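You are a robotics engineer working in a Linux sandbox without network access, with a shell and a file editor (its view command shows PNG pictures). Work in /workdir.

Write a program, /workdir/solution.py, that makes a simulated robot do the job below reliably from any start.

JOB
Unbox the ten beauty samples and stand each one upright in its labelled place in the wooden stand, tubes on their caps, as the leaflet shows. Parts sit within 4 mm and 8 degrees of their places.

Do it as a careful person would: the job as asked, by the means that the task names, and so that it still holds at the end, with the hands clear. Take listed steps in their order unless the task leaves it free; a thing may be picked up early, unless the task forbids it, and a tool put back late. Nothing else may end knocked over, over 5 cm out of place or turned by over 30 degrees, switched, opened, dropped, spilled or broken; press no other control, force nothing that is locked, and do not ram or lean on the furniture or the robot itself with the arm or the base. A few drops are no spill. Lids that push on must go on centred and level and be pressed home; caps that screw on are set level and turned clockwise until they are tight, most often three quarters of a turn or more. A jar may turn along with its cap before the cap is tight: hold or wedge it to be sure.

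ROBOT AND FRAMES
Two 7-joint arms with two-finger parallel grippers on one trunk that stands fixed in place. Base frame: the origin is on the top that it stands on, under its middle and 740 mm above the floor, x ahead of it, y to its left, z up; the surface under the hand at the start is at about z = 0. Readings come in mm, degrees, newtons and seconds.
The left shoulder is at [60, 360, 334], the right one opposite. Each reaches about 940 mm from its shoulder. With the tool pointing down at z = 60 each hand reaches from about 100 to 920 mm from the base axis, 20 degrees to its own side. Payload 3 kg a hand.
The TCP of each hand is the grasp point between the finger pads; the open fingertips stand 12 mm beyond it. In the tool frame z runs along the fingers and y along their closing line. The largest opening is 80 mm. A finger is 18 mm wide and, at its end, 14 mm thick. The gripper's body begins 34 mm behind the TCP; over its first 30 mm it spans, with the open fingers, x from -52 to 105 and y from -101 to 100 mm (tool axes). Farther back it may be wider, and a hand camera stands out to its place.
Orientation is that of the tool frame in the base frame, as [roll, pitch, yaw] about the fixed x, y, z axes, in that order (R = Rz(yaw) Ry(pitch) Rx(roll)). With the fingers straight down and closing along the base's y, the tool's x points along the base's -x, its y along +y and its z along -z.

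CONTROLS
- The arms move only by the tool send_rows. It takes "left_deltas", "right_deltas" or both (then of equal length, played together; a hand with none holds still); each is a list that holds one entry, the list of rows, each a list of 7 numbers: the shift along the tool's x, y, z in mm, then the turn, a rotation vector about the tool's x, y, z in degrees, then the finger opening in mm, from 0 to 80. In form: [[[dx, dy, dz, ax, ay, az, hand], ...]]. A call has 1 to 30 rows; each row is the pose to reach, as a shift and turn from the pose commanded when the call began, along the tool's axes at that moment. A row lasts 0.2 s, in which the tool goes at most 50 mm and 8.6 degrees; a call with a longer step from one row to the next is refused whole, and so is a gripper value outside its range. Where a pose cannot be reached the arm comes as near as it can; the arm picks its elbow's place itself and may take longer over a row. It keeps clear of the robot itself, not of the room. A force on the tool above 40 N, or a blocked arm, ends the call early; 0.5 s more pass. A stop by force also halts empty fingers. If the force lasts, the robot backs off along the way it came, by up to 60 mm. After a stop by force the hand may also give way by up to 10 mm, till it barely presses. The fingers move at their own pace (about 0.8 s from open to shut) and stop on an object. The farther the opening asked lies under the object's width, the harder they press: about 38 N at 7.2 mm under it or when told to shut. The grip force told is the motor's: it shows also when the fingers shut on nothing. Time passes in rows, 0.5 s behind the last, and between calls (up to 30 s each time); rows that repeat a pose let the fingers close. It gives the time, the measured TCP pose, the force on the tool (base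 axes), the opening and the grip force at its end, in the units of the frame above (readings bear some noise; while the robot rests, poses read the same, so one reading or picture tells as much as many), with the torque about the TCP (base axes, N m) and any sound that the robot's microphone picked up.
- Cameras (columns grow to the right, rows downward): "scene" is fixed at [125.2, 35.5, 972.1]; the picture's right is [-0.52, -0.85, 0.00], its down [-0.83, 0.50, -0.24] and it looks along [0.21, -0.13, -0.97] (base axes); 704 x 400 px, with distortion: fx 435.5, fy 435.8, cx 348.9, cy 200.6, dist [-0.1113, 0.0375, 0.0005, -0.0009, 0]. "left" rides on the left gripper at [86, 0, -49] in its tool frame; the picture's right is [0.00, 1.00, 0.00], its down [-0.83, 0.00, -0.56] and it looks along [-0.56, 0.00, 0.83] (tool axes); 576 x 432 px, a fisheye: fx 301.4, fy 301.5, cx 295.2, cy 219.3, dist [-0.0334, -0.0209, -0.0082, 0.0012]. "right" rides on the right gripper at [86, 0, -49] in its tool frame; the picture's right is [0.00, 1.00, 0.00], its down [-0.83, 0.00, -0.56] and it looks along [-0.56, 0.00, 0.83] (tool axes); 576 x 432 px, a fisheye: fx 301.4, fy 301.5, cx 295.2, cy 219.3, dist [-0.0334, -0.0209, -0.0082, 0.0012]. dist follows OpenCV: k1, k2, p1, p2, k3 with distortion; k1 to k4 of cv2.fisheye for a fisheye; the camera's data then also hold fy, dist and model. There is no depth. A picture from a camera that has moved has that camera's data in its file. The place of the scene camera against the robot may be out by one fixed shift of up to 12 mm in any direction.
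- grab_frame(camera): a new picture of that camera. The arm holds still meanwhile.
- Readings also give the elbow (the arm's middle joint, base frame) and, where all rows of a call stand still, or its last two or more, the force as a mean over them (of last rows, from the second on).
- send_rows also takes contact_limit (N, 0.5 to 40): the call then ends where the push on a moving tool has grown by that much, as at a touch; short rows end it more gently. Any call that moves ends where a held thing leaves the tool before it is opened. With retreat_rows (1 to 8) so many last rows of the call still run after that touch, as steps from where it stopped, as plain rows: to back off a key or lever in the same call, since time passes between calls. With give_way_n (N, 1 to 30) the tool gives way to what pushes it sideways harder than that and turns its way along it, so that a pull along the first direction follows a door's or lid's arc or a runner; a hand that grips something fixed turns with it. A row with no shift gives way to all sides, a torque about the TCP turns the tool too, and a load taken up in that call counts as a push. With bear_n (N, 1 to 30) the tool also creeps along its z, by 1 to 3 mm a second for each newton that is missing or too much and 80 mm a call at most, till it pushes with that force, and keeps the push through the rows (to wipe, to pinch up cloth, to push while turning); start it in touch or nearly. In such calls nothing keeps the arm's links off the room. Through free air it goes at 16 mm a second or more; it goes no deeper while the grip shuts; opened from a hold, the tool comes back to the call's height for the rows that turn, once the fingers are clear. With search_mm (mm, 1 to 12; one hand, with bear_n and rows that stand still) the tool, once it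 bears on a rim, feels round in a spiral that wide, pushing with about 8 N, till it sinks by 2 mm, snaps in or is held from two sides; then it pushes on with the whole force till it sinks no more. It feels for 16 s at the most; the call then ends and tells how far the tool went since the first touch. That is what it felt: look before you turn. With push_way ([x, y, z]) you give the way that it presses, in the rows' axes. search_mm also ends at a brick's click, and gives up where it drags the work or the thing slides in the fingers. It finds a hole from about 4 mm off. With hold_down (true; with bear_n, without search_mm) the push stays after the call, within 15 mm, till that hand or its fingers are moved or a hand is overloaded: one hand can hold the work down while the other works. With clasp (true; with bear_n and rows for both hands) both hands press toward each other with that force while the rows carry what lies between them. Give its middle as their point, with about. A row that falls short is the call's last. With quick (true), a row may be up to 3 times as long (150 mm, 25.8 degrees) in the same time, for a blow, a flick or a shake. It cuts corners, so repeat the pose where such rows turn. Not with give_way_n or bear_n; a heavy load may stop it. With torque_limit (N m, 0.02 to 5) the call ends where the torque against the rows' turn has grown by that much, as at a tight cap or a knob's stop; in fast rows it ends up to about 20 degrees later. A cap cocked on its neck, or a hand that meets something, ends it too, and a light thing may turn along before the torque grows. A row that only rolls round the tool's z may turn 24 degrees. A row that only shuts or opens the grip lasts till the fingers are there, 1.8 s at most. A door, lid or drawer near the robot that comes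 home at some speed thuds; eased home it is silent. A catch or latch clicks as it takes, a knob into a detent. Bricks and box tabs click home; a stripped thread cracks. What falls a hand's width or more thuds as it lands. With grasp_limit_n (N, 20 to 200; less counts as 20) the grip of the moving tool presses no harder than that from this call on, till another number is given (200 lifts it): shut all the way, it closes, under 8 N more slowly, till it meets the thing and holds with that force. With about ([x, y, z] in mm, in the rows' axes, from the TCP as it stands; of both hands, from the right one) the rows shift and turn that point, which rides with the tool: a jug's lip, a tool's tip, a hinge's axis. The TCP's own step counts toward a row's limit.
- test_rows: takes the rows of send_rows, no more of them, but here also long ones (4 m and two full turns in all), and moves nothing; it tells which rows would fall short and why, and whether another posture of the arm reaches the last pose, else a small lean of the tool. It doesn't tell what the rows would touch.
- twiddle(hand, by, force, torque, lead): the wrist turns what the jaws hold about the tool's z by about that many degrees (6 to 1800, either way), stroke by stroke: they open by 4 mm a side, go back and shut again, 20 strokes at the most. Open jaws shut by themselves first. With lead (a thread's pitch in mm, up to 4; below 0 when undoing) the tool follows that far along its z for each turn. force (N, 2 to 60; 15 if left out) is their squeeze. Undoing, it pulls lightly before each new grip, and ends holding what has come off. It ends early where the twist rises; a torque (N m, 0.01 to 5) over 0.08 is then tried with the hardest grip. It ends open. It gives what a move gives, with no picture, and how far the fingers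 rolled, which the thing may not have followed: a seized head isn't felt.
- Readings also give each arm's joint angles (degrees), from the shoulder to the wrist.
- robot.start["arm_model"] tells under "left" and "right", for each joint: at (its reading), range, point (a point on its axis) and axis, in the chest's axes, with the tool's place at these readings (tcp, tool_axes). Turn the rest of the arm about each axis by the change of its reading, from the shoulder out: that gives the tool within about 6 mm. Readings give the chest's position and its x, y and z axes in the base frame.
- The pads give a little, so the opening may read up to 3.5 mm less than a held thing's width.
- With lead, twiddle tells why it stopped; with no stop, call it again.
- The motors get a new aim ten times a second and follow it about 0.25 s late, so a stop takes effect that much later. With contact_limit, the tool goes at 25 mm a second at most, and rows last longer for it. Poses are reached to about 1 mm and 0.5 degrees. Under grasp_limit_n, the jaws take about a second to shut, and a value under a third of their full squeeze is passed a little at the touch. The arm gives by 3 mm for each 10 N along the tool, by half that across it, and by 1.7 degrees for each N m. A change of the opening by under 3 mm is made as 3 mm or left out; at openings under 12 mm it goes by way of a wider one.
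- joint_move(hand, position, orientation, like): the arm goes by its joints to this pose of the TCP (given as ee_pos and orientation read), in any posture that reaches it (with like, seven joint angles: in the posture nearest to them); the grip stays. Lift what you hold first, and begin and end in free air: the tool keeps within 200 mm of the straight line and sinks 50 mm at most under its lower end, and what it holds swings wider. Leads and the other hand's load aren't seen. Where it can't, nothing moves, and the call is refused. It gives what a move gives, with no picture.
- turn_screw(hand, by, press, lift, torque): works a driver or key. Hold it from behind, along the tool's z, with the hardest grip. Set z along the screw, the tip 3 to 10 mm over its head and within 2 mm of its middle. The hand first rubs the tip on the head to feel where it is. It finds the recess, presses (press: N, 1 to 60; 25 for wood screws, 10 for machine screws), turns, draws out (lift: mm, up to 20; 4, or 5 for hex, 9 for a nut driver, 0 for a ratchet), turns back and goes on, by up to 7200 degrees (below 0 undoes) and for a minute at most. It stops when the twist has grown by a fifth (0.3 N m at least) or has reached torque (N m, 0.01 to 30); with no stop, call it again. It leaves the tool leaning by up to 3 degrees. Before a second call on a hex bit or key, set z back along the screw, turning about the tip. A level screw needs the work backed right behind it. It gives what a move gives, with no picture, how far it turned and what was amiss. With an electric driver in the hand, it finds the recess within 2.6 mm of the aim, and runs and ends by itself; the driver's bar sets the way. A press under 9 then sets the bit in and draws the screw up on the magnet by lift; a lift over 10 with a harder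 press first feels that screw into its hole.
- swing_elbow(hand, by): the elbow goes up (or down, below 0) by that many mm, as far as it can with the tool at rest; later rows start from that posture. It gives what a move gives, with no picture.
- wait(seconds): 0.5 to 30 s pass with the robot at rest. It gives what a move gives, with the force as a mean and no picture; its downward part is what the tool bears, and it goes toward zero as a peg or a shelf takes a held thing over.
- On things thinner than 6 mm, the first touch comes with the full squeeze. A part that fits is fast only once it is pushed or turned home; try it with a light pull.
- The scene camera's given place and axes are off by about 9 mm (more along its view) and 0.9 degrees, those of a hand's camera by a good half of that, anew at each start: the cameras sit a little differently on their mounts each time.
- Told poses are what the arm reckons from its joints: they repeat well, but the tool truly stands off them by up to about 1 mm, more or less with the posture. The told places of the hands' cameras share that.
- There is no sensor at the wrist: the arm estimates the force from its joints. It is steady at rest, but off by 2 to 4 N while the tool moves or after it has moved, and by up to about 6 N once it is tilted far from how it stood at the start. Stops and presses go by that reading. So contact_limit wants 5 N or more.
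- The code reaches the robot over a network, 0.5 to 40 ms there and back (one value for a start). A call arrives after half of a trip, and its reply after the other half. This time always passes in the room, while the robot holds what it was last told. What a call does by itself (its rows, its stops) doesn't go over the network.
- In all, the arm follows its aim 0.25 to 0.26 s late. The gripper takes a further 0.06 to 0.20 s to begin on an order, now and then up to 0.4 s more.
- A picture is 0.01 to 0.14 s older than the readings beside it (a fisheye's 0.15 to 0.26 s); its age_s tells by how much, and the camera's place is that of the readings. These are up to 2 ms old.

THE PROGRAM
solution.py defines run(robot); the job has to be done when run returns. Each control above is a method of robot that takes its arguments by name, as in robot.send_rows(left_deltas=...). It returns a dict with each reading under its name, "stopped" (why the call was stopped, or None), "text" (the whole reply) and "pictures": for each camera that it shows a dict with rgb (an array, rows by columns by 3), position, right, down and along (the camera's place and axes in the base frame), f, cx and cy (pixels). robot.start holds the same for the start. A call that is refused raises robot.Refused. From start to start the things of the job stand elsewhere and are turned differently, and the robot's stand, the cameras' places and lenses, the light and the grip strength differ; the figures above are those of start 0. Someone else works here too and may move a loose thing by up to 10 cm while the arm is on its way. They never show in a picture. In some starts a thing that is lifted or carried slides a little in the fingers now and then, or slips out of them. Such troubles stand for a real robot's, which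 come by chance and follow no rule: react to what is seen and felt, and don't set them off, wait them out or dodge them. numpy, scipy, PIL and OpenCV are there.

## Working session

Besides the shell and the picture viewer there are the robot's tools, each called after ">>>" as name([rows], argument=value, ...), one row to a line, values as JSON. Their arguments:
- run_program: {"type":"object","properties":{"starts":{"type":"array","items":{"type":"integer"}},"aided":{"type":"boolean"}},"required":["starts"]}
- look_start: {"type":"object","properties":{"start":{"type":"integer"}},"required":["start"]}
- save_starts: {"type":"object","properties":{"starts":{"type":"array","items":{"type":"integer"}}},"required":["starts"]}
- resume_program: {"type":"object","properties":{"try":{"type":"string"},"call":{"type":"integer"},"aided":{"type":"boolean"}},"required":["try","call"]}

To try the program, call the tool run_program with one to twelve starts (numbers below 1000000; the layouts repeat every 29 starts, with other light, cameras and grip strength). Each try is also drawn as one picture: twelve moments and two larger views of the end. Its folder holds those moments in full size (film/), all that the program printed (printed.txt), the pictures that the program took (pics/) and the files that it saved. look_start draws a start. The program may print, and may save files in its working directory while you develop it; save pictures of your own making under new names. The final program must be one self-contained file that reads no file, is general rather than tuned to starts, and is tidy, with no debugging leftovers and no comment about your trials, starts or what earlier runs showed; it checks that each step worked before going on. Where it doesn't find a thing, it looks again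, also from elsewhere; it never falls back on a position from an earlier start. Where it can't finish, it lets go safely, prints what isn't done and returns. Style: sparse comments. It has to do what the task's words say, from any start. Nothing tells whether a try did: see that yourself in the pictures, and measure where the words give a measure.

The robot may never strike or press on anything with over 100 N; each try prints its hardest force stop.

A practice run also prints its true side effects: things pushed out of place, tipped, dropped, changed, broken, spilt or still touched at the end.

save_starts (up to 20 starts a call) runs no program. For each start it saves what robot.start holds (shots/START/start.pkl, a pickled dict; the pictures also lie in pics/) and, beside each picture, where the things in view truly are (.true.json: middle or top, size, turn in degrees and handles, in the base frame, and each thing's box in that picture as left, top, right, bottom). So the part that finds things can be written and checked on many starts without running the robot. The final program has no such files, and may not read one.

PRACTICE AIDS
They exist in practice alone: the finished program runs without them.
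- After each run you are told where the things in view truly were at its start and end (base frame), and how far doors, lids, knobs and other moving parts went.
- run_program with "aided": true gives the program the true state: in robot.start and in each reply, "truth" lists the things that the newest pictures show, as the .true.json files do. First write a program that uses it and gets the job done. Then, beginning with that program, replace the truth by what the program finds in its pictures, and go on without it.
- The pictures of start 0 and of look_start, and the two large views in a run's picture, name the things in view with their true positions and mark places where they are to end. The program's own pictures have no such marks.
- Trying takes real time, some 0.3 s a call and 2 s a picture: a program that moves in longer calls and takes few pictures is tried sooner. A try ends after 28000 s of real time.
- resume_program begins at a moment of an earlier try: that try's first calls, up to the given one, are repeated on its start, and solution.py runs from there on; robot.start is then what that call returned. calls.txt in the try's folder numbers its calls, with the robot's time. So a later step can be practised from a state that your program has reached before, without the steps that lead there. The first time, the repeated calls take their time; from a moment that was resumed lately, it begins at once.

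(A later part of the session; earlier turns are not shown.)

View /workdir/v/a.png

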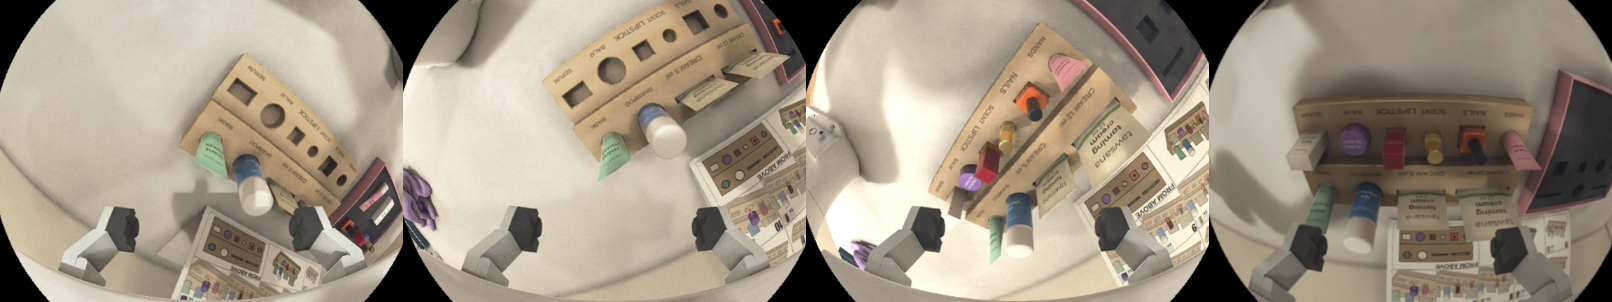

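```bash
cd /workdir; wc -l src/*.py; cat src/a_geometry.py src/b_things.py src/c_arm.py
```

```text
  199 src/a_geometry.py
  127 src/b_things.py
  207 src/c_arm.py
  274 src/d_vision.py
  410 src/e_plan.py
   63 src/f_moves.py
  340 src/g_watch.py
  195 src/h_job.py
 1815 total
"""Stands the ten beauty samples from the box in the wooden stand, in the leaflet's order.

Lengths are in mm, angles in degrees, poses are 4 x 4 matrices in the base frame.
"""
import heapq
import itertools
from collections import Counter, namedtuple
from contextlib import contextmanager, suppress
from functools import cache, cached_property

import cv2
import numpy as np
from scipy.spatial import ConvexHull
from scipy.spatial.transform import Rotation

X, Y, Z = 0, 1, 2
UP = np.array([0.0, 0.0, 1.0])


class Setback(Exception):
    """A step did not work out."""


class Surprise(Exception):
    """A thing is not where it was thought to be."""


# ---------------------------------------------------------------- geometry

def rot(axis, degrees):
    angle = np.radians(np.asarray(degrees, float))
    i, j = (axis + 1) % 3, (axis + 2) % 3
    matrix = np.zeros(angle.shape + (3, 3))
    matrix[..., axis, axis] = 1
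    matrix[..., i, i] = matrix[..., j, j] = np.cos(angle)
    matrix[..., j, i] = np.sin(angle)
    matrix[..., i, j] = -np.sin(angle)
    return matrix


def pose(place=(0, 0, 0), turn=np.eye(3)):
    place, turn = np.asarray(place, float), np.asarray(turn, float)
    frame = np.zeros(np.broadcast_shapes(place.shape[:-1], turn.shape[:-2]) + (4, 4))
    frame[..., :3, :3], frame[..., :3, 3], frame[..., 3, 3] = turn, place, 1
    return frame


def spun(axis, degrees):
    return pose(turn=rot(axis, degrees))


def inverse(frame):
    return np.linalg.inv(frame)


def carry(frame, points):
    return np.asarray(points, float) @ np.swapaxes(frame[..., :3, :3], -1, -2) + frame[..., None, :3, 3]


def times(matrices, vectors):
    return np.einsum('...ij,...j->...i', matrices, np.asarray(vectors, float))


def raised(frame, height):
    return pose(height * UP) @ frame


def from_step(step):
    """The pose that a shift and a rotation vector stand for."""
    step = np.asarray(step, float)
    return pose(step[..., :3], Rotation.from_rotvec(step[..., 3:], degrees=True).as_matrix())


def step_between(start, end):
    change = inverse(start) @ end
    return np.r_[change[:3, 3], Rotation.from_matrix(change[:3, :3]).as_rotvec(degrees=True)]


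def size(vectors):
    return np.linalg.norm(vectors, axis=-1)


def unit(vectors):
    return vectors / (size(vectors)[..., None] + 1e-12)


def tilt_of(frame):
    return np.degrees(np.arccos(np.clip(frame[2, 2], -1, 1)))


def grid(*axes):
    return np.stack(np.meshgrid(*axes, indexing='ij'), -1).reshape(-1, len(axes)).astype(float)


BEVELS = unit(np.delete(grid(*[(-1, 0, 1)] * 3), 13, 0))


class Hull:
    """A convex solid."""

    def __init__(self, corners, colour=None):
        self.corners, self.colour = np.asarray(corners, float), colour
        hull = ConvexHull(self.corners)
        self.faces, self.face_normals = self.corners[hull.simplices], hull.equations[:, :3]
        self.normals = np.unique(np.vstack([self.face_normals, BEVELS]).round(4), axis=0)
        self.extent = (self.corners @ self.normals.T).max(0)
        low, high = self.corners.min(0), self.corners.max(0)
        self.middle, self.half = (low + high) / 2, (high - low) / 2
        face, side = np.nonzero(hull.neighbors > np.arange(len(hull.neighbors))[:, None])
        flanks = self.face_normals[np.c_[face, hull.neighbors[face, side]]]
        bent = size(flanks[:, 0] - flanks[:, 1]) > 1e-3
        self.edges = self.faces[face[:, None], (side[:, None] + (1, 2)) % 3][bent]
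        self.flanks = flanks[bent]

    def distance(self, points):
        return (points @ self.normals.T - self.extent).max(-1)

    def hides(self, eye, points):
        """Whether the lines of sight from the eye to the points pass through the solid."""
        room = self.extent - 0.2 - self.normals @ eye
        rate = (points - eye) @ self.normals.T + 1e-9
        enter = np.where(rate < 0, room / rate, 0).max(-1)
        return np.maximum(enter, 0) < np.minimum(np.where(rate > 0, room / rate, 1).min(-1), 1)

    def seen_edges(self, eye):
        """(edges, whether each is part of the contour) of the contour and the creases that face the eye."""
        facing = times(self.flanks, eye - self.edges[:, 0]) > 0
        contour = facing[:, 0] != facing[:, 1]
        seen = contour | (facing[:, 0] & (size(self.flanks[:, 0] - self.flanks[:, 1]) > 1))
        return self.edges[seen], contour[seen]

    @cache
    def skin(self, spacing):
        """Points spread over the surface, and the normals there."""
        points, normals = [self.corners], [unit(self.corners - self.middle)]
        for face, normal in zip(self.faces, self.face_normals):
            shares = np.linspace(0, 1, int(2 * size(face - np.roll(face, 1, 0)).max() / spacing) + 2)
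            shares = grid(shares, shares)
            points.append(face[0] + shares[shares.sum(1) < 1.001] @ (face[1:] - face[0]))
            normals.append(np.tile(normal, (len(points[-1]), 1)))
        points, normals = np.vstack(points), np.vstack(normals)
        kept = np.unique(np.round(points / spacing), axis=0, return_index=True)[1]
        return points[kept], normals[kept]


def block(x, y, z, colour=None):
    return Hull(grid(x, y, z), colour)


def circle(sides):
    angles = np.arange(sides) * 2 * np.pi / sides
    return np.c_[np.cos(angles), np.sin(angles)] / np.cos(np.pi / sides) ** 0.67


SQUARE = np.array([(1, 1), (-1, 1), (-1, -1), (1, -1)])
ROUNDED_SQUARE = np.vstack([SQUARE * corner for corner in ((1, 0.72), (0.915, 0.915), (0.72, 1))])


def lofted(colour, shape, *sections):
    """A solid through sections (z, half depth, half width) of the shape."""
    return Hull(np.vstack([np.c_[shape * half, np.full(len(shape), z)] for z, *half in sections]), colour)


def barrel(colour, low, high, diameter, upper_diameter=None):
    foot, top = diameter / 2, (upper_diameter or diameter) / 2
    return lofted(colour, circle(24), (low, foot, foot), (high, top, top))


def placed(frame, hulls):
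    return [(frame, hull) for hull in hulls]


def hidden(eye, points, solids):
    found, sights = np.zeros(len(points), bool), unit(points - eye)
    for frame, hull in solids:
        turn, place = frame[:3, :3], frame[:3, 3]
        toward = turn @ hull.middle + place - eye
        near = np.flatnonzero(~found & (size(np.cross(sights, toward)) < size(hull.half)))
        if len(near):
            found[near] = hull.hides((eye - place) @ turn, (points[near] - place) @ turn)
    return found


def clearance(points, radii, solids, enough=40.0):
    """The least gap between balls and placed solids, counted up to enough."""
    gap = enough
    if solids:
        radii = np.broadcast_to(radii, len(points))
        low, high = points.min(0) - radii.max(), points.max(0) + radii.max()
        for frame, hull in solids:
            turn, place = frame[:3, :3], frame[:3, 3]
            middle, half = turn @ hull.middle + place, abs(turn) @ hull.half + max(gap, 0)
            if (middle + half > low).all() and (middle - half < high).all():
                near = np.flatnonzero(abs(points[:, Z] - middle[Z]) - radii < half[Z])
                for axis in (X, Y):
                    near = near[abs(points[near, axis] - middle[axis]) - radii[near] < half[axis]]
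                if len(near):
                    gap = min(gap, (hull.distance((points[near] - place) @ turn) - radii[near]).min())
    return gap


# ---------------------------------------------------------------- the things
# A thing's frame is at the middle of its foot, with z up and its label facing -x.

Hole = namedtuple('Hole', 'x y top depth width round')
HOLE_DEPTH = 20
FOAM_TOP, POCKET_FLOOR = 24, 4
SACHET_LEAN = pose((1.3, 0, 0), rot(Y, 2.5))
ANY_WAY, BOTH_WAYS, BY_FACES = range(0, 360, 5), (0, 90, 180, 270), (90, 270)


class Thing:
    """symmetry: the turn about z that leaves its shape alone; marks: (colour, edges, directions away from it)."""

    def __init__(self, name, hulls, symmetry=360, marks=()):
        self.name, self.hulls, self.symmetry, self.marks = name, hulls, symmetry, marks
        self.pose = self.last_pose = None
        self.corners = np.vstack([hull.corners for hull in hulls])
        self.girth = 2 * np.ptp(self.corners, axis=0).sum()
        self.length = self.corners[:, Z].max()
        self.rests = [pose()]

    def solids(self):
        return [] if self.pose is None else placed(self.pose, self.hulls)

    def middle(self, at):
        return carry(at, [self.length / 2 * UP])[..., 0, :]

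    def forget(self):
        if self.pose is not None:
            self.pose, self.last_pose = None, self.pose


class Sample(Thing):
    """packed: its pose in the box; ways, heights: where the fingers can hold it from above."""

    def __init__(self, name, hulls, hole, packed, symmetry, ways, heights):
        super().__init__(name, hulls, symmetry)
        self.hole, self.packed, self.ways, self.heights = hole, packed, ways, heights
        self.skin = np.vstack([hull.skin(4)[0] for hull in hulls])
        self.thin = self.corners[:, X].max() < 5
        self.seat = pose((hole.x, hole.y, hole.top - HOLE_DEPTH)) @ (SACHET_LEAN if self.thin else pose())
        turns = [pose(), spun(Y, max(90, tilt_of(packed)))]
        if symmetry == 180 and not self.thin:
            turns.append(spun(Y, 90) @ spun(Z, 90))
        if symmetry == 10 or len(hulls) == 1:
            turns.append(spun(Y, 180))
        self.foot_hold = 11 if len(hulls) > 1 and not self.thin else 26
        self.soft = 'carton' in name or self.thin
        self.reversible = len({hull.colour for hull in hulls}) == 1
        self.rests = [raised(turn, -carry(turn, self.corners)[:, Z].min()) for turn in turns]
        self.done = self.tried = False
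        self.failures = Counter()

    def twins(self, at):
        """The poses in which it fills the same space."""
        ends = [at, at @ pose(self.length * UP, rot(X, 180))][:1 + self.reversible]
        return [end @ spun(Z, turn) for end in ends for turn in range(0, 360, self.symmetry)]


def sachet(width, thickness, length):
    pillow = [(0.05, 0.15), (0.2, 0.68), (0.35, 0.95), (0.5, 1), (0.65, 0.95), (0.8, 0.68), (0.95, 0.15)]
    return [block((-0.4, 0.4), (-width / 2, width / 2), (0, length), 'cream'),
            lofted('cream', circle(12), *[(z * length, t * thickness / 2, width / 2 - 4) for z, t in pillow])]


def tube(colour, diameter, cap, width, length):
    radius = diameter / 2
    belly = np.array([(cap, radius, radius), (length, 0.5, width / 2)]).T @ (0.68, 0.32) + (0, 0.2, 0.45)
    return [barrel('white', 0.5, cap, diameter),
            lofted(colour, circle(24), (cap, radius, radius), belly, (length, 0.5, width / 2))]


def make_samples():
    def pocket(x, y):
        return pose((x, y, POCKET_FLOOR))

    def lying(x, y, z, tilt):
        return pose((x, y, z), rot(Y, tilt))

    return [
        Sample('large sachet', sachet(75, 8, 100), Hole(45, 98.5, 46, 9.6, 80, False),
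               pocket(90, 85), 180, BY_FACES, (88, 92, 96)),
        Sample('small sachet', sachet(60, 6, 80), Hole(45, 12, 46, 8.6, 65, False),
               pocket(90, -95), 180, BY_FACES, (70, 74, 78)),
        Sample('shampoo can', [barrel('blue', 1, 76, 35.2), barrel('white', 76, 106, 34.6)],
               Hole(46.4, -58.4, 46, 38, 38, True), pocket(88, -8), 10, ANY_WAY, (92, 98)),
        Sample('mask tube', tube('mint', 27.2, 21.5, 41.2, 95), Hole(46.5, -118.7, 46, 30, 30, True),
               lying(-108, 90, 40.5, 99), 180, BOTH_WAYS, (76, 82, 88)),
        Sample('hand cream', tube('pink', 22.2, 20, 33.3, 85), Hole(-30, 123.5, 28, 25, 25, True),
               lying(-104, -88, 38.5, 99), 180, BOTH_WAYS, (68, 74, 80)),
        Sample('nail polish', [lofted('orange', ROUNDED_SQUARE, (0, 14, 14), (34, 14, 14), (36, 13, 13)),
                               barrel('black', 36, 68, 15.2, 13.8)],
               Hole(-30, 71.1, 28, 31, 31, False), pocket(28, -100), 90, ANY_WAY, (58, 62, 66)),
        Sample('scent vial', [barrel('yellow', 0, 44, 17.2), barrel('gold', 44, 64, 16)],
               Hole(-30, 24, 28, 20, 20, True), pocket(30, 100), 10, ANY_WAY, (56, 60, 64)),
        Sample('lipstick', [block((-10, 10), (-10, 10), (0, 28), 'gold'), block((-10, 10), (-10, 10), (28, 70), 'red')],
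               Hole(-30, -18.1, 28, 23, 23, False), pocket(28, -35), 90, BOTH_WAYS, (60, 64, 68, 71)),
        Sample('lip balm', [lofted('purple', circle(24), (0, 16, 16), (1, 17, 17), (36.8, 17, 17), (38, 15.8, 15.8))],
               Hole(-30, -67.4, 28, 37, 37, True), pocket(28, 35), 10, ANY_WAY, (36, 39, 42)),
        Sample('serum carton', [block((-10, 10), (-15.8, 15.8), (0, 75), 'white')], Hole(-30, -122.6, 28, 23, 35, False),
               lying(-100.5, 0, 34, 90), 180, BOTH_WAYS, (62, 67, 72)),
    ]


def rim(hole):
    shape = circle(32) if hole.round else SQUARE
    corners = np.c_[shape * (hole.depth / 2, hole.width / 2) + (hole.x, hole.y), np.full(len(shape), hole.top)]
    edges = np.stack([corners, np.roll(corners, -1, 0)], 1)
    return 'wood', edges, unit(np.cross(UP, edges[:, 1] - edges[:, 0]))


STAND = [block((-75, 0), (-150, 150), (0, 28), 'wood'), block((0, 75), (-150, 150), (0, 46), 'wood')]
BOX_HALF, BOX_TOP = (128, 145), 34
BOX = ([block((-125, 125), (-142, 142), (0, FOAM_TOP), 'dark')]
       + [block((x - 1.5, x + 1.5), (-145, 145), (0, BOX_TOP), 'rose') for x in (-126.5, 126.5)]
       + [block((-128, 128), (y - 1.5, y + 1.5), (0, BOX_TOP), 'rose') for y in (-143.5, 143.5)])
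FOAM_SPOTS = grid([-55], (-70, -35, 0, 35, 70), [FOAM_TOP])
LEAFLET = [block((0, 150), (-450, 450), (0, 300))]
LEAFLET_LEAN = 27
WALL = [block((0, 300), (-1500, 1500), (0, 1500))]
ROOM = placed(pose(), [block((-300, 1500), (-1500, 1500), (-100, 0)),
                       block((-150, 55), (-50, 65), (0, 200)), block((-300, 10), (-30, 45), (200, 700))])
TOPMOST = 135
UNEXPLORED = placed(pose(), [block((100, 800), (-900, 900), (0, TOPMOST))])
FAR_SIDE = placed(pose(), [block((480, 800), (-900, 900), (0, 270)), block((670, 970), (-1500, 1500), (0, 1500))])


# ---------------------------------------------------------------- the arms

DOWN = np.diag([-1.0, 1.0, -1.0])
FINGERTIP = 12
CAMERA_PLACE, CAMERA_DIP = np.array([86.0, 0.0, -49.0]), 55.8
FINGER = np.array([(x, y, z) for x in (-9, 9) for y, z in ((0, 12), (14, 12), (27, -24), (27, -34), (0, -8), (8, -34))])
FINGERS = {side: Hull(FINGER * (1, side, 1)) for side in (-1, 1)}
PALM = [lofted(None, SQUARE, (-34, 21, 102), (-60, 24, 102), (-100, 31, 102)),
        block((-52, -25), (-17, 17), (-78, -37)),
        block((76, 113), (-17, 17), (-78, -38)),
        block((25, 90), (-8, 8), (-105, -65)),
        block((-28, 28), (-98, 98), (-140, -100)),
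        lofted(None, circle(12), (-100, 47, 47), (-190, 47, 47))]
FINGER_SKIN = FINGERS[1].skin(4)[0]
PALM_SKIN = np.vstack([hull.skin(spacing)[0] for hull, spacing in zip(PALM, (9, 8, 9, 14, 22, 22))])
LINK_RADII = np.r_[80, 76, 76, 70, 62, np.full(12, 58), 46, 46, np.full(3, 58)]
FOREARM = np.array([(0, 0, -330), (0, 0, -265), (0, 30, -205), (0, 60, -140), (0, 68, -70), (0, 70, 0), (0, 0, 0)])


def hand_solids(tool, opening):
    return placed(tool, PALM) + [(tool @ pose((0, side * opening / 2, 0)), FINGERS[side]) for side in FINGERS]


def hand_balls(tool, opening):
    finger = FINGER_SKIN + (0, opening / 2, 0)
    points = np.vstack([finger, finger * (1, -1, 1), PALM_SKIN])
    return carry(tool, points), np.r_[np.zeros(2 * len(finger)), np.full(len(PALM_SKIN), 2.0)]


def gaps_to_links(points, links):
    return (size(points[:, None] - links) - LINK_RADII[:len(links)]).min(1)


class Arm:
    UPPER, FORE, WRIST = np.array([82.5, 0, 316]), np.array([-82.5, 0, 384]), np.array([-88.0, 0, 207])

    def __init__(self, robot, name):
        self.robot, self.name = robot, name
        model = robot.start['arm_model'][name]
        self.limits = np.array(model['range'])
        self.shoulder = np.array(model['point'][0]) + robot.start['chest position']
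        self.side = 1 if name == 'left' else -1
        self.signs = np.where(np.arange(7) % 2, 1, -self.side)
        self.read(robot.start)
        self.aim, self.asked = self.tool, min(80.0, self.opening)
        self.held = self.hold = self.grey = None
        self.calibrated = self.gentle = False
        camera = robot.start['pictures'][name]
        axes = Rotation.from_matrix(np.transpose([camera[key] for key in ('right', 'down', 'along')])).as_matrix()
        self.mount = pose(CAMERA_PLACE, self.tool[:3, :3].T @ axes)

    def read(self, reply):
        def value(key):
            return np.array(reply[f'{self.name}_{key}'], float)

        self.tool = pose(value('ee_pos'), Rotation.from_euler('xyz', value('orientation'), degrees=True).as_matrix())
        self.joints, self.force = value('joint angles'), value('force')
        self.opening, self.squeeze = float(value('opening')), float(value('grip_force'))

    def chain(self, joints):
        turns = list(itertools.accumulate(
            (rot(Y if i % 2 else Z, angle) for i, angle in enumerate(joints * self.signs)), np.matmul))
        elbow = self.shoulder + turns[2] @ self.UPPER
        wrist = elbow + turns[3] @ self.FORE
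        return turns, elbow, wrist, pose(wrist + turns[5] @ self.WRIST, turns[6])

    def tool_at(self, joints):
        return self.chain(joints)[3]

    def links(self, joints):
        """Middles of balls that cover the links; the first 12 are the column and the upper arm."""
        turns, elbow, wrist, tool = self.chain(joints)
        return np.vstack([self.shoulder * (1, 1, 0) + (15, 0, 10),
                          np.linspace(self.shoulder * (1, 1, 0.25), self.shoulder, 5),
                          self.shoulder + np.outer((-70, 70), turns[1][:, Y]),
                          self.shoulder + np.outer((75, 145, 215), turns[2][:, Z]),
                          elbow - turns[2] @ (45, 0, 55),
                          elbow + np.outer((-55, 55), turns[3][:, Y]),
                          carry(pose(wrist, turns[4]), FOREARM * (1, -self.side, 1)),
                          carry(tool, [(0, 0, -215)])])

    def margin(self, joints):
        return np.minimum(joints - self.limits[:, 0], self.limits[:, 1] - joints)

    def postures(self, tool):
        """Joint angles that reach the pose, for a range of angles of the last joint."""
        last = np.arange(self.limits[6, 0] + 4, self.limits[6, 1] - 3, 2.5) * self.signs[6]
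        hand = tool[:3, :3] @ rot(Z, -last)
        span = tool[:3, 3] - times(hand, self.WRIST) - self.shoulder
        upper, fore = size(self.UPPER), size(self.FORE)
        straight = np.arcsin(self.UPPER[X] / upper) - np.arcsin(self.FORE[X] / fore)
        found = []
        with np.errstate(invalid='ignore', divide='ignore'):
            bend = np.degrees(straight + np.arccos((size(span) ** 2 - upper ** 2 - fore ** 2) / (2 * upper * fore)))
            in_fore = times(rot(Y, -bend), self.UPPER) + self.FORE
            in_hand = times(np.swapaxes(hand, 1, 2), span)
            for flip in (1, -1):
                nod = (flip * np.arccos(in_fore[:, Z] / np.hypot(in_hand[:, X], in_hand[:, Z]))
                       - np.arctan2(in_hand[:, X], in_hand[:, Z]))
                nod = (np.degrees(nod) + 107) % 360 - 107
                across = times(rot(Y, nod), in_hand) / in_fore[:, :1]
                roll = np.degrees(np.arctan2(-across[:, Y], across[:, X]))
                arm = hand @ rot(Y, -nod) @ rot(Z, -roll) @ rot(Y, -bend)
                for back in (1, -1):
                    first = np.degrees([np.arctan2(back * arm[:, 1, 2], back * arm[:, 0, 2]),
                                        back * np.arccos(np.clip(arm[:, 2, 2], -1, 1)),
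                                        np.arctan2(back * arm[:, 2, 1], -back * arm[:, 2, 0])])
                    found.append(np.c_[first.T, bend, roll, nod, last] * self.signs)
        found = np.vstack(found)
        return found[(self.margin(found).min(-1) > 4) & (abs(found[:, 4]) < 125)]

    def strain(self, joints):
        """How awkward postures are: near a joint's end, stretched out, or with the elbow to the side."""
        tight = np.maximum(0, 1 - self.margin(joints) / (25, 20, 25, 15, 25, 20, 14))
        stretched = np.maximum(0, 1 - (joints[..., 3] - 27) / 35)
        twisted = (joints[..., [0, 2, 4]] / (130, 70, 90)) ** 2
        leant_back = np.maximum(0, -joints[..., 1] - 50) / 15
        return 10 * (tight ** 2).sum(-1) + 10 * stretched ** 2 + twisted.sum(-1) + leant_back ** 2

    def follow(self, tools):
        """(strain, postures) for passing smoothly through the poses, or None."""
        costs = trails = None
        for tool in tools:
            found = self.postures(tool)
            if not len(found):
                return None
            strain = self.strain(found) / len(tools)
            kept = np.argsort(strain)[:60]
            found, strain = found[kept], strain[kept]
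            if trails is None:
                costs, trails = strain, found[:, None]
            else:
                total = costs + (size(found[:, None] - trails[:, -1]) / 45) ** 4
                costs = total.min(1) + strain
                trails = np.concatenate([trails[total.argmin(1)], found[:, None]], 1)
        return costs.min(), trails[costs.argmin()]

    def balls(self, joints, opening, load=None):
        """Balls that cover the hand and its load, given as (sample, hold)."""
        tool = self.tool_at(joints)
        points, radii = hand_balls(tool, opening)
        if load:
            sample, hold = load
            points = np.vstack([points, carry(tool @ inverse(hold), sample.skin[::3])])
            radii = np.r_[radii, np.full(len(points) - len(radii), 2.0)]
        return points, radii

    def load(self):
        return (self.held, self.hold) if self.held else None

    def solids(self):
        return hand_solids(self.tool, self.opening)

    def rows(self, goals, openings=None, **limits):
        """Moves through the poses, one row each; tells whether the last one was reached."""
        openings = openings or [self.asked] * len(goals)
        rows = [[*map(float, step_between(self.aim, goal)), float(opening)] for goal, opening in zip(goals, openings)]
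        reply = self.robot.send_rows(**{f'{self.name}_deltas': [rows]}, **limits)
        self.read(reply)
        self.asked = openings[-1]
        miss = step_between(goals[-1], self.tool)
        reached = not reply['stopped'] and size(miss[:3]) < 4 and size(miss[3:]) < 3
        self.aim = goals[-1] if reached else self.tool
        return reached

    def line(self, start, goal, pace):
        step = step_between(start, goal)
        count = int(np.clip(np.ceil(max(size(step[:3]) / pace, size(step[3:]) / 6)), 1, 24))
        return list(start @ from_step(np.outer(np.arange(1, count + 1) / count, step)))

    def glide(self, goal, pace=30, opening=None, **limits):
        goals = self.line(self.aim, goal, pace) + [goal]
        return self.rows(goals, None if opening is None else [opening] * len(goals), **limits)

    def trimmed(self, goal):
        """The goal, with half of what the motors now leave over taken out."""
        return pose((self.aim[:3, 3] - self.tool[:3, 3]) / 2) @ goal

    def set_fingers(self, opening):
        self.rows([self.aim], [opening])

    def grip(self, gently):
        limit = {} if gently == self.gentle else {'grasp_limit_n': 20 if gently else 200}
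        self.gentle = gently
        self.rows([self.aim], [0], **limit)

    def feel_for_hole(self):
        self.rows([self.aim] * 2, bear_n=6, search_mm=3.5, push_way=(-UP @ self.aim[:3, :3]).tolist())
        self.aim = self.tool

    def swing(self, joints, splits=3):
        """Goes to the posture by the joints, in shorter pieces where that is refused; tells whether it got there."""
        goal = self.tool_at(joints)
        angles = Rotation.from_matrix(goal[:3, :3]).as_euler('xyz', degrees=True)
        try:
            reply = self.robot.joint_move(hand=self.name, position=goal[:3, 3].tolist(), orientation=angles.tolist(),
                                          like=joints.tolist())
        except self.robot.Refused:
            if abs(joints - self.joints).max() < 15:
                return self.glide(goal)
            return splits > 0 and self.swing((self.joints + joints) / 2, splits - 1) and self.swing(joints, splits - 1)
        self.read(reply)
        reached = not reply['stopped'] and size(self.tool[:3, 3] - goal[:3, 3]) < 6
        self.aim = goal if reached else self.tool
        return reached
```

```bash
cd /workdir; cat src/d_vision.py
```

```text
# ---------------------------------------------------------------- fitting shapes to pictures

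Outline = namedtuple('Outline', 'points along outward contour colours')
Patch = namedtuple('Patch', 'points colours')
Match = namedtuple('Match', 'steps edges colour spill seen pose', defaults=(None,))
DIRECTIONS = 8

# A tint is (log red/green, log blue/green); light is the log of the brightness against the table's.
Colour = namedtuple('Colour', 'pale full tolerance darkest brightest')
COLOURS = {
    'cream': Colour((0.02, -0.06), (0.05, -0.13), 0.045, -1.1, 0.3),
    'blue': Colour((-0.13, 0.19), (-0.45, 0.42), 0.08, -2, 0.3),
    'pink': Colour((0.2, 0.02), (0.3, 0.12), 0.08, -1.2, 0.5),
    'rose': Colour((0.14, 0.06), (0.3, 0.07), 0.07, -1.3, 0.5),
    'orange': Colour((0.28, -0.06), (0.62, -0.3), 0.11, -1.5, 0.4),
    'red': Colour((0.38, 0.08), (1.0, 0.2), 0.12, -2, 0.2),
    'gold': Colour((0.07, -0.11), (0.22, -0.4), 0.09, -1.5, 0.8),
    'yellow': Colour((0.05, -0.17), (0.11, -0.46), 0.06, -1.3, 0.5),
    'mint': Colour((-0.14, -0.07), (-0.28, -0.09), 0.055, -1.2, 0.5),
    'purple': Colour((0.09, 0.24), (0.19, 0.46), 0.07, -1.6, 0.3),
    'wood': Colour((0.08, -0.1), (0.13, -0.18), 0.05, -1.1, 0.2),
    'white': Colour((0, 0), (0, 0.02), 0.07, -0.9, 2),
    'bright': Colour((0, 0), (0, 0.02), 0.08, 0.35, 2),
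    'dark': Colour((-0.02, 0.08), (-0.04, 0.12), 0.06, -2, -0.5),
    'black': Colour((0, 0.04), (0, 0.1), 0.09, -3, -0.6),
}


def spread_along(edges, spacing):
    """Points at even spacing on a set of edges, and the edge that each lies on."""
    ends = np.cumsum(size(edges[:, 1] - edges[:, 0]))
    at = np.arange(spacing / 2, ends[-1], spacing)
    index = np.searchsorted(ends, at)
    return edges[index, 1] - unit(edges[index, 1] - edges[index, 0]) * (ends[index] - at)[:, None], index


def outline_of(thing, eye, spacing):
    """The thing's edges as seen from the eye, all in its own frame; outward leads away from the named colour."""
    parts = []
    for hull in thing.hulls:
        edges, contour = hull.seen_edges(eye)
        points, index = spread_along(edges, spacing)
        along = unit(edges[index, 1] - edges[index, 0])
        outward = unit(np.cross(along, points - eye))
        outward *= np.sign((outward * (points - hull.middle)).sum(1))[:, None]
        parts.append((points, along, outward, contour[index], np.full(len(points), hull.colour)))
    for colour, edges, outward in thing.marks:
        points, index = spread_along(edges, spacing / 2)
        parts.append((points, unit(edges[index, 1] - edges[index, 0]), outward[index],
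                      np.ones(len(points), bool), np.full(len(points), colour)))
    return Outline(*map(np.concatenate, zip(*parts)))


def mean(values):
    return values.sum(-1) / max(values.shape[-1], 1)


def chosen(record, kept):
    return type(record)(*(field[kept] for field in record))


def tint_and_light(image):
    logs = np.log(image + 6)
    return logs[..., ::2] - logs[..., 1:2], logs.mean(-1)


def grey_of(image):
    """The tint and light of the bright grey parts of a picture of the table."""
    tint, light = tint_and_light(image[20:300:3, 60:-60:3])
    bright = tint[light > np.percentile(light, 60)]
    warmth = bright[:, 0] - bright[:, 1]
    return np.median(bright[warmth <= np.percentile(warmth, 40)], 0), np.percentile(light, 80)


class View:
    """A picture of a hand's camera, with the things that stood in front of others when it was taken."""

    def __init__(self, arm, picture, blockers):
        self.arm, self.tool, self.opening, self.blockers = arm, arm.tool, arm.opening, blockers
        self.focal, self.centre = np.array([picture['f'], picture['fy']]), np.array([picture['cx'], picture['cy']])
        self.warp = np.r_[picture['dist'][::-1], 1]
        self.image = cv2.GaussianBlur(picture['rgb'].astype(np.float32), (0, 0), 0.7)
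        self.last_pixel = np.array(self.image.shape[1::-1]) - 1
        arm.grey = arm.grey or grey_of(self.image)
        self.tint, self.light = (found - grey for found, grey in zip(tint_and_light(self.image), arm.grey))
        self.shares = {}

    @property
    def camera(self):
        return self.tool @ self.arm.mount

    def project(self, points):
        """Pixels of points in the camera's frame."""
        aside = np.hypot(points[..., X], points[..., Y]) + 1e-6
        angle = np.minimum(np.arctan2(aside, points[..., Z]), 1.3)
        return points[..., :2] * (angle * np.polyval(self.warp, angle ** 2) / aside)[..., None] * self.focal + self.centre

    def shows(self, pixels, border=5):
        return ((pixels > border) & (pixels < self.last_pixel - border)).all(-1) & (size(pixels - self.centre) < 288 - border)

    def index(self, pixels):
        whole = np.clip(pixels + 0.5, 0, self.last_pixel).astype(int)
        return whole[..., 1], whole[..., 0]

    def sample(self, image, pixels):
        return cv2.remap(image, pixels.astype(np.float32), None, cv2.INTER_CUBIC)

    @cached_property
    def mixed(self):
        """Brightness and two colour differences, weighted so that shadows count for less than colours."""
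        return self.image @ np.float32([[0.33, 0.9, 0.45], [0.33, -0.9, 0.45], [0.33, 0, -0.9]])

    @cached_property
    def grain(self):
        return np.median(size(self.mixed - cv2.GaussianBlur(self.mixed, (0, 0), 1.5))[60:300, 100:-100])

    def firmness(self, slope, brightness):
        """0 to 1: how far a slope stands out from the grain and from soft shading."""
        return slope ** 2 / (slope ** 2 + (0.9 * self.grain + 0.012 * brightness) ** 2 + 0.1)

    @cached_property
    def edge_distances(self):
        """For each direction, the distance of every pixel from the nearest edge across that direction."""
        smooth = cv2.GaussianBlur(self.mixed, (0, 0), 0.8)
        slopes = np.stack([cv2.Sobel(smooth, -1, *order, scale=1 / 8) for order in ((1, 0), (0, 1))], -1)
        slope = np.take_along_axis(slopes, size(slopes).argmax(2)[..., None, None], 2)[:, :, 0]
        scaled = (slope * 40 / (0.5 * self.grain + 0.012 * smooth[..., :1] + 0.25)).clip(-9000, 9000).astype(np.int16)
        edges = cv2.Canny(scaled[..., 0].copy(), scaled[..., 1].copy(), 35, 70, L2gradient=True) > 0
        direction = np.arctan2(slope[..., 1], slope[..., 0]) / np.pi * DIRECTIONS
        return np.array([cv2.distanceTransform(np.uint8(~edges | (abs((direction - k + 4) % DIRECTIONS - 4) > 1)), cv2.DIST_L2, 3)
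                         for k in range(DIRECTIONS)])

    def likeness(self, colours, pixels):
        """0 to 1: how well the pixels (last axis: one for each of the colours) show them."""
        found = np.zeros(pixels.shape[:-1], np.float32)
        for colour in set(colours):
            found[..., colours == colour] = self.share(colour)[self.index(pixels[..., colours == colour, :])]
        return found

    def share(self, name):
        if name not in self.shares:
            colour = COLOURS[name]
            way = np.subtract(colour.full, colour.pale, dtype=np.float32)
            tint = self.tint - np.float32(colour.pale)
            off = size(tint - (tint @ way / (way @ way)).clip(0, 1)[..., None] * way) / colour.tolerance
            beyond = (self.light - self.light.clip(colour.darkest, colour.brightest)) / 0.2
            self.shares[name] = np.exp(-off ** 2 - beyond ** 2).astype(np.float16)
        return self.shares[name]


class Sighting:
    """A thing in a view; frame(steps) gives its pose in the camera's frame for the unknown steps."""

    def __init__(self, view, thing, frame, scenery):
        self.view, self.thing, self.frame = view, thing, frame
        self.blockers = [(at, hull) for at, hull in view.blockers + scenery if hull not in thing.hulls]

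    def pixels(self, points, steps):
        return self.view.project(carry(self.frame(steps), points))

    def visible(self, points, steps):
        frame = self.frame(steps)
        kept = self.view.shows(self.pixels(points, steps)) & ~hidden(inverse(frame)[:3, 3], points, placed(pose(), self.thing.hulls))
        camera = self.view.camera
        kept[kept] = ~hidden(camera[:3, 3], carry(camera @ frame, points[kept]), self.blockers)
        return kept

    def outline(self, steps, count):
        """About that many points of the visible outline, and the picture's directions across it."""
        eye = inverse(self.frame(steps))[:3, 3]
        outline = outline_of(self.thing, eye, max(self.thing.girth / count, size(eye) / 200))
        outline = chosen(outline, self.visible(outline.points, steps))
        here, along, outward = (self.pixels(outline.points + 0.1 * shift, steps) for shift in (0, outline.along, outline.outward))
        across = unit((along - here)[:, ::-1] * (1, -1))
        return outline, across * np.sign((across * (outward - here)).sum(1))[:, None]

    def patches(self, steps, count):
        """Points well inside the thing's parts, and points just outside them, with the parts' colours."""
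        eye = inverse(self.frame(steps))[:3, 3]
        inner = []
        for hull in self.thing.hulls:
            points, normals = hull.skin(self.thing.girth / 70)
            kept = (normals * unit(eye - points)).sum(1) > 0.15
            inner.append((points[kept], np.full(kept.sum(), hull.colour)))
        inner = Patch(*map(np.concatenate, zip(*inner)))
        inner = chosen(inner, self.visible(inner.points, steps))
        outline = self.outline(steps, count)[0]
        outer = Patch(outline.points + outline.outward * self.thing.girth / 90, outline.colours)
        clear = ~hidden(eye, eye + 2 * (outer.points - eye), placed(pose(), self.thing.hulls))
        return chosen(inner, slice(None, None, len(inner.points) // count + 1)), chosen(outer, clear & outline.contour)

    def rough_scores(self, steps, trials, slack):
        """How well the picture bears out each of the trials near steps, and the weight of that."""
        outline, across = self.outline(steps, 70)
        inner, outer = self.patches(steps, 50)
        if len(across) < 6 or len(inner.points) < 3:
            return 0, 0
        frames = self.frame(trials)
        edge, inside, outside = (self.view.project(carry(frames, part.points)) for part in (outline, inner, outer))
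        direction = np.round(np.arctan2(across[:, 1], across[:, 0]) / np.pi * DIRECTIONS).astype(int) % DIRECTIONS
        near = np.exp(-(self.view.edge_distances[(direction, *self.view.index(edge))] / slack) ** 2)
        colour = (self.view.likeness(inner.colours, inside) * self.view.shows(inside)).mean(1)
        spill = mean(self.view.likeness(outer.colours, outside))
        return np.average(near, 1, 0.4 + 0.6 * outline.contour) + colour * (1 - 0.7 * spill), len(across)

    def edges_across(self, steps, reach):
        """For points of the outline: pixels moved per unknown, and the offsets and weights of the edges nearby."""
        outline, across = self.outline(steps, 240)
        if len(across) < 4:
            return np.zeros((0, len(steps))), np.zeros((0, 3)), np.zeros((0, 3)), outline
        here = self.pixels(outline.points, steps)
        moved = self.pixels(outline.points, steps + 0.01 * np.eye(len(steps)))
        rates = ((moved - here) * across).sum(-1).T / 0.01
        offsets = np.arange(-reach - 3, reach + 3.1, 0.5)
        line = here[:, None] + offsets[:, None] * across[:, None]
        beside = across[:, None, ::-1] * (1, -1)
        profile = sum(self.view.sample(self.view.mixed, line + shift * beside) for shift in (-1.5, 0, 1.5)) / 3
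        slope = size(profile[:, 6:-4] - profile[:, 4:-6])
        before, peak, after = slope[:, :-2], slope[:, 1:-1], slope[:, 2:]
        offsets = offsets[6:-6] + 0.25 * ((after - before) / (2 * peak - before - after + 1e-6)).clip(-1, 1)
        weights = (peak >= before) * (peak > after) * self.view.firmness(peak, profile[:, 6:-6, 0])
        weights *= (peak / (peak.max(1, keepdims=True) + 1e-6)) ** 0.3
        # Print makes thin lines; a true edge parts two areas, with the thing's colour on the inner side.
        weights *= (size(profile[:, 12:] - profile[:, :-12]) / (2 * peak + 1e-6)).clip(0.25, 1)
        weights *= 0.4 + 0.6 * self.view.likeness(outline.colours, line[:, 1:-11].swapaxes(0, 1)).T
        best = np.argsort(-weights, 1)[:, :3]
        return rates, np.take_along_axis(offsets, best, 1), np.take_along_axis(weights, best, 1), outline


class Fit:
    """Finds the steps that bring the sightings onto their pictures; spread is how far off each may be."""

    def __init__(self, sightings, spread):
        self.sightings, self.spread = sightings, np.asarray(spread, float) + 1e-3
        self.random = np.random.default_rng(0)

    def rough(self, start, scatter=None, rounds=4, count=300):
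        """(score, steps) by ever narrower random trials."""
        steps, shape = np.array(start, float), np.diag(self.spread if scatter is None else scatter)
        for slack in np.geomspace(6, 2, rounds):
            trials = steps + np.r_[np.zeros((1, len(steps))), self.random.normal(size=(count, len(steps)))] @ shape
            scores, weights = zip(*(sighting.rough_scores(steps, trials, slack) for sighting in self.sightings))
            if not sum(weights):
                return 0, steps
            scores = sum(score * weight for score, weight in zip(scores, weights)) / sum(weights)
            scores = scores - 0.02 * np.log1p(size(trials / self.spread) ** 2)
            order = np.argsort(-scores)[:count // 20]
            steps = trials[order[0]]
            shape = np.linalg.cholesky(np.cov(trials[order].T) + 0.1 * shape.T @ shape + 1e-9 * np.eye(len(steps))).T
        return scores[order[0]], steps

    def fine(self, steps, reaches=(4, 3, 2.5)):
        """Settles the outlines on the edges nearby."""
        for reach in reaches:
            found = [sighting.edges_across(steps, reach) for sighting in self.sightings]
            rates, offsets, weights = (np.concatenate(parts) for parts in list(zip(*found))[:3])
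            contour = np.concatenate([part[3].contour[:len(part[0])] for part in found])
            change = np.zeros(len(steps))
            for slack in np.geomspace(reach / 1.7, reach / 4, 8):
                misses = offsets - (rates @ change)[:, None]
                pulls = weights * np.exp(-0.5 * (misses / slack) ** 2)
                shares = pulls / (pulls.sum(1, keepdims=True) + 0.15) * (0.5 + 0.5 * contour)[:, None] * 0.25 / slack ** 2
                prior = 1 / self.spread ** 2
                information = rates.T * shares.sum(1) @ rates + np.diag(prior)
                change += np.linalg.solve(information, rates.T @ (shares * misses).sum(1) - prior * (steps + change))
            steps = steps + change
        self.covariance = np.linalg.inv(information)
        near = (weights * np.exp(-0.5 * misses ** 2)).max(1, initial=0)[contour]
        likeness = [[sighting.view.likeness(patch.colours, sighting.pixels(patch.points, steps))
                     for patch in sighting.patches(steps, 80)] for sighting in self.sightings]
        colour, spill = (mean(np.concatenate(part)) for part in zip(*likeness))
        return Match(steps, mean(np.minimum(near * 2, 1)), colour, spill, len(near))
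```

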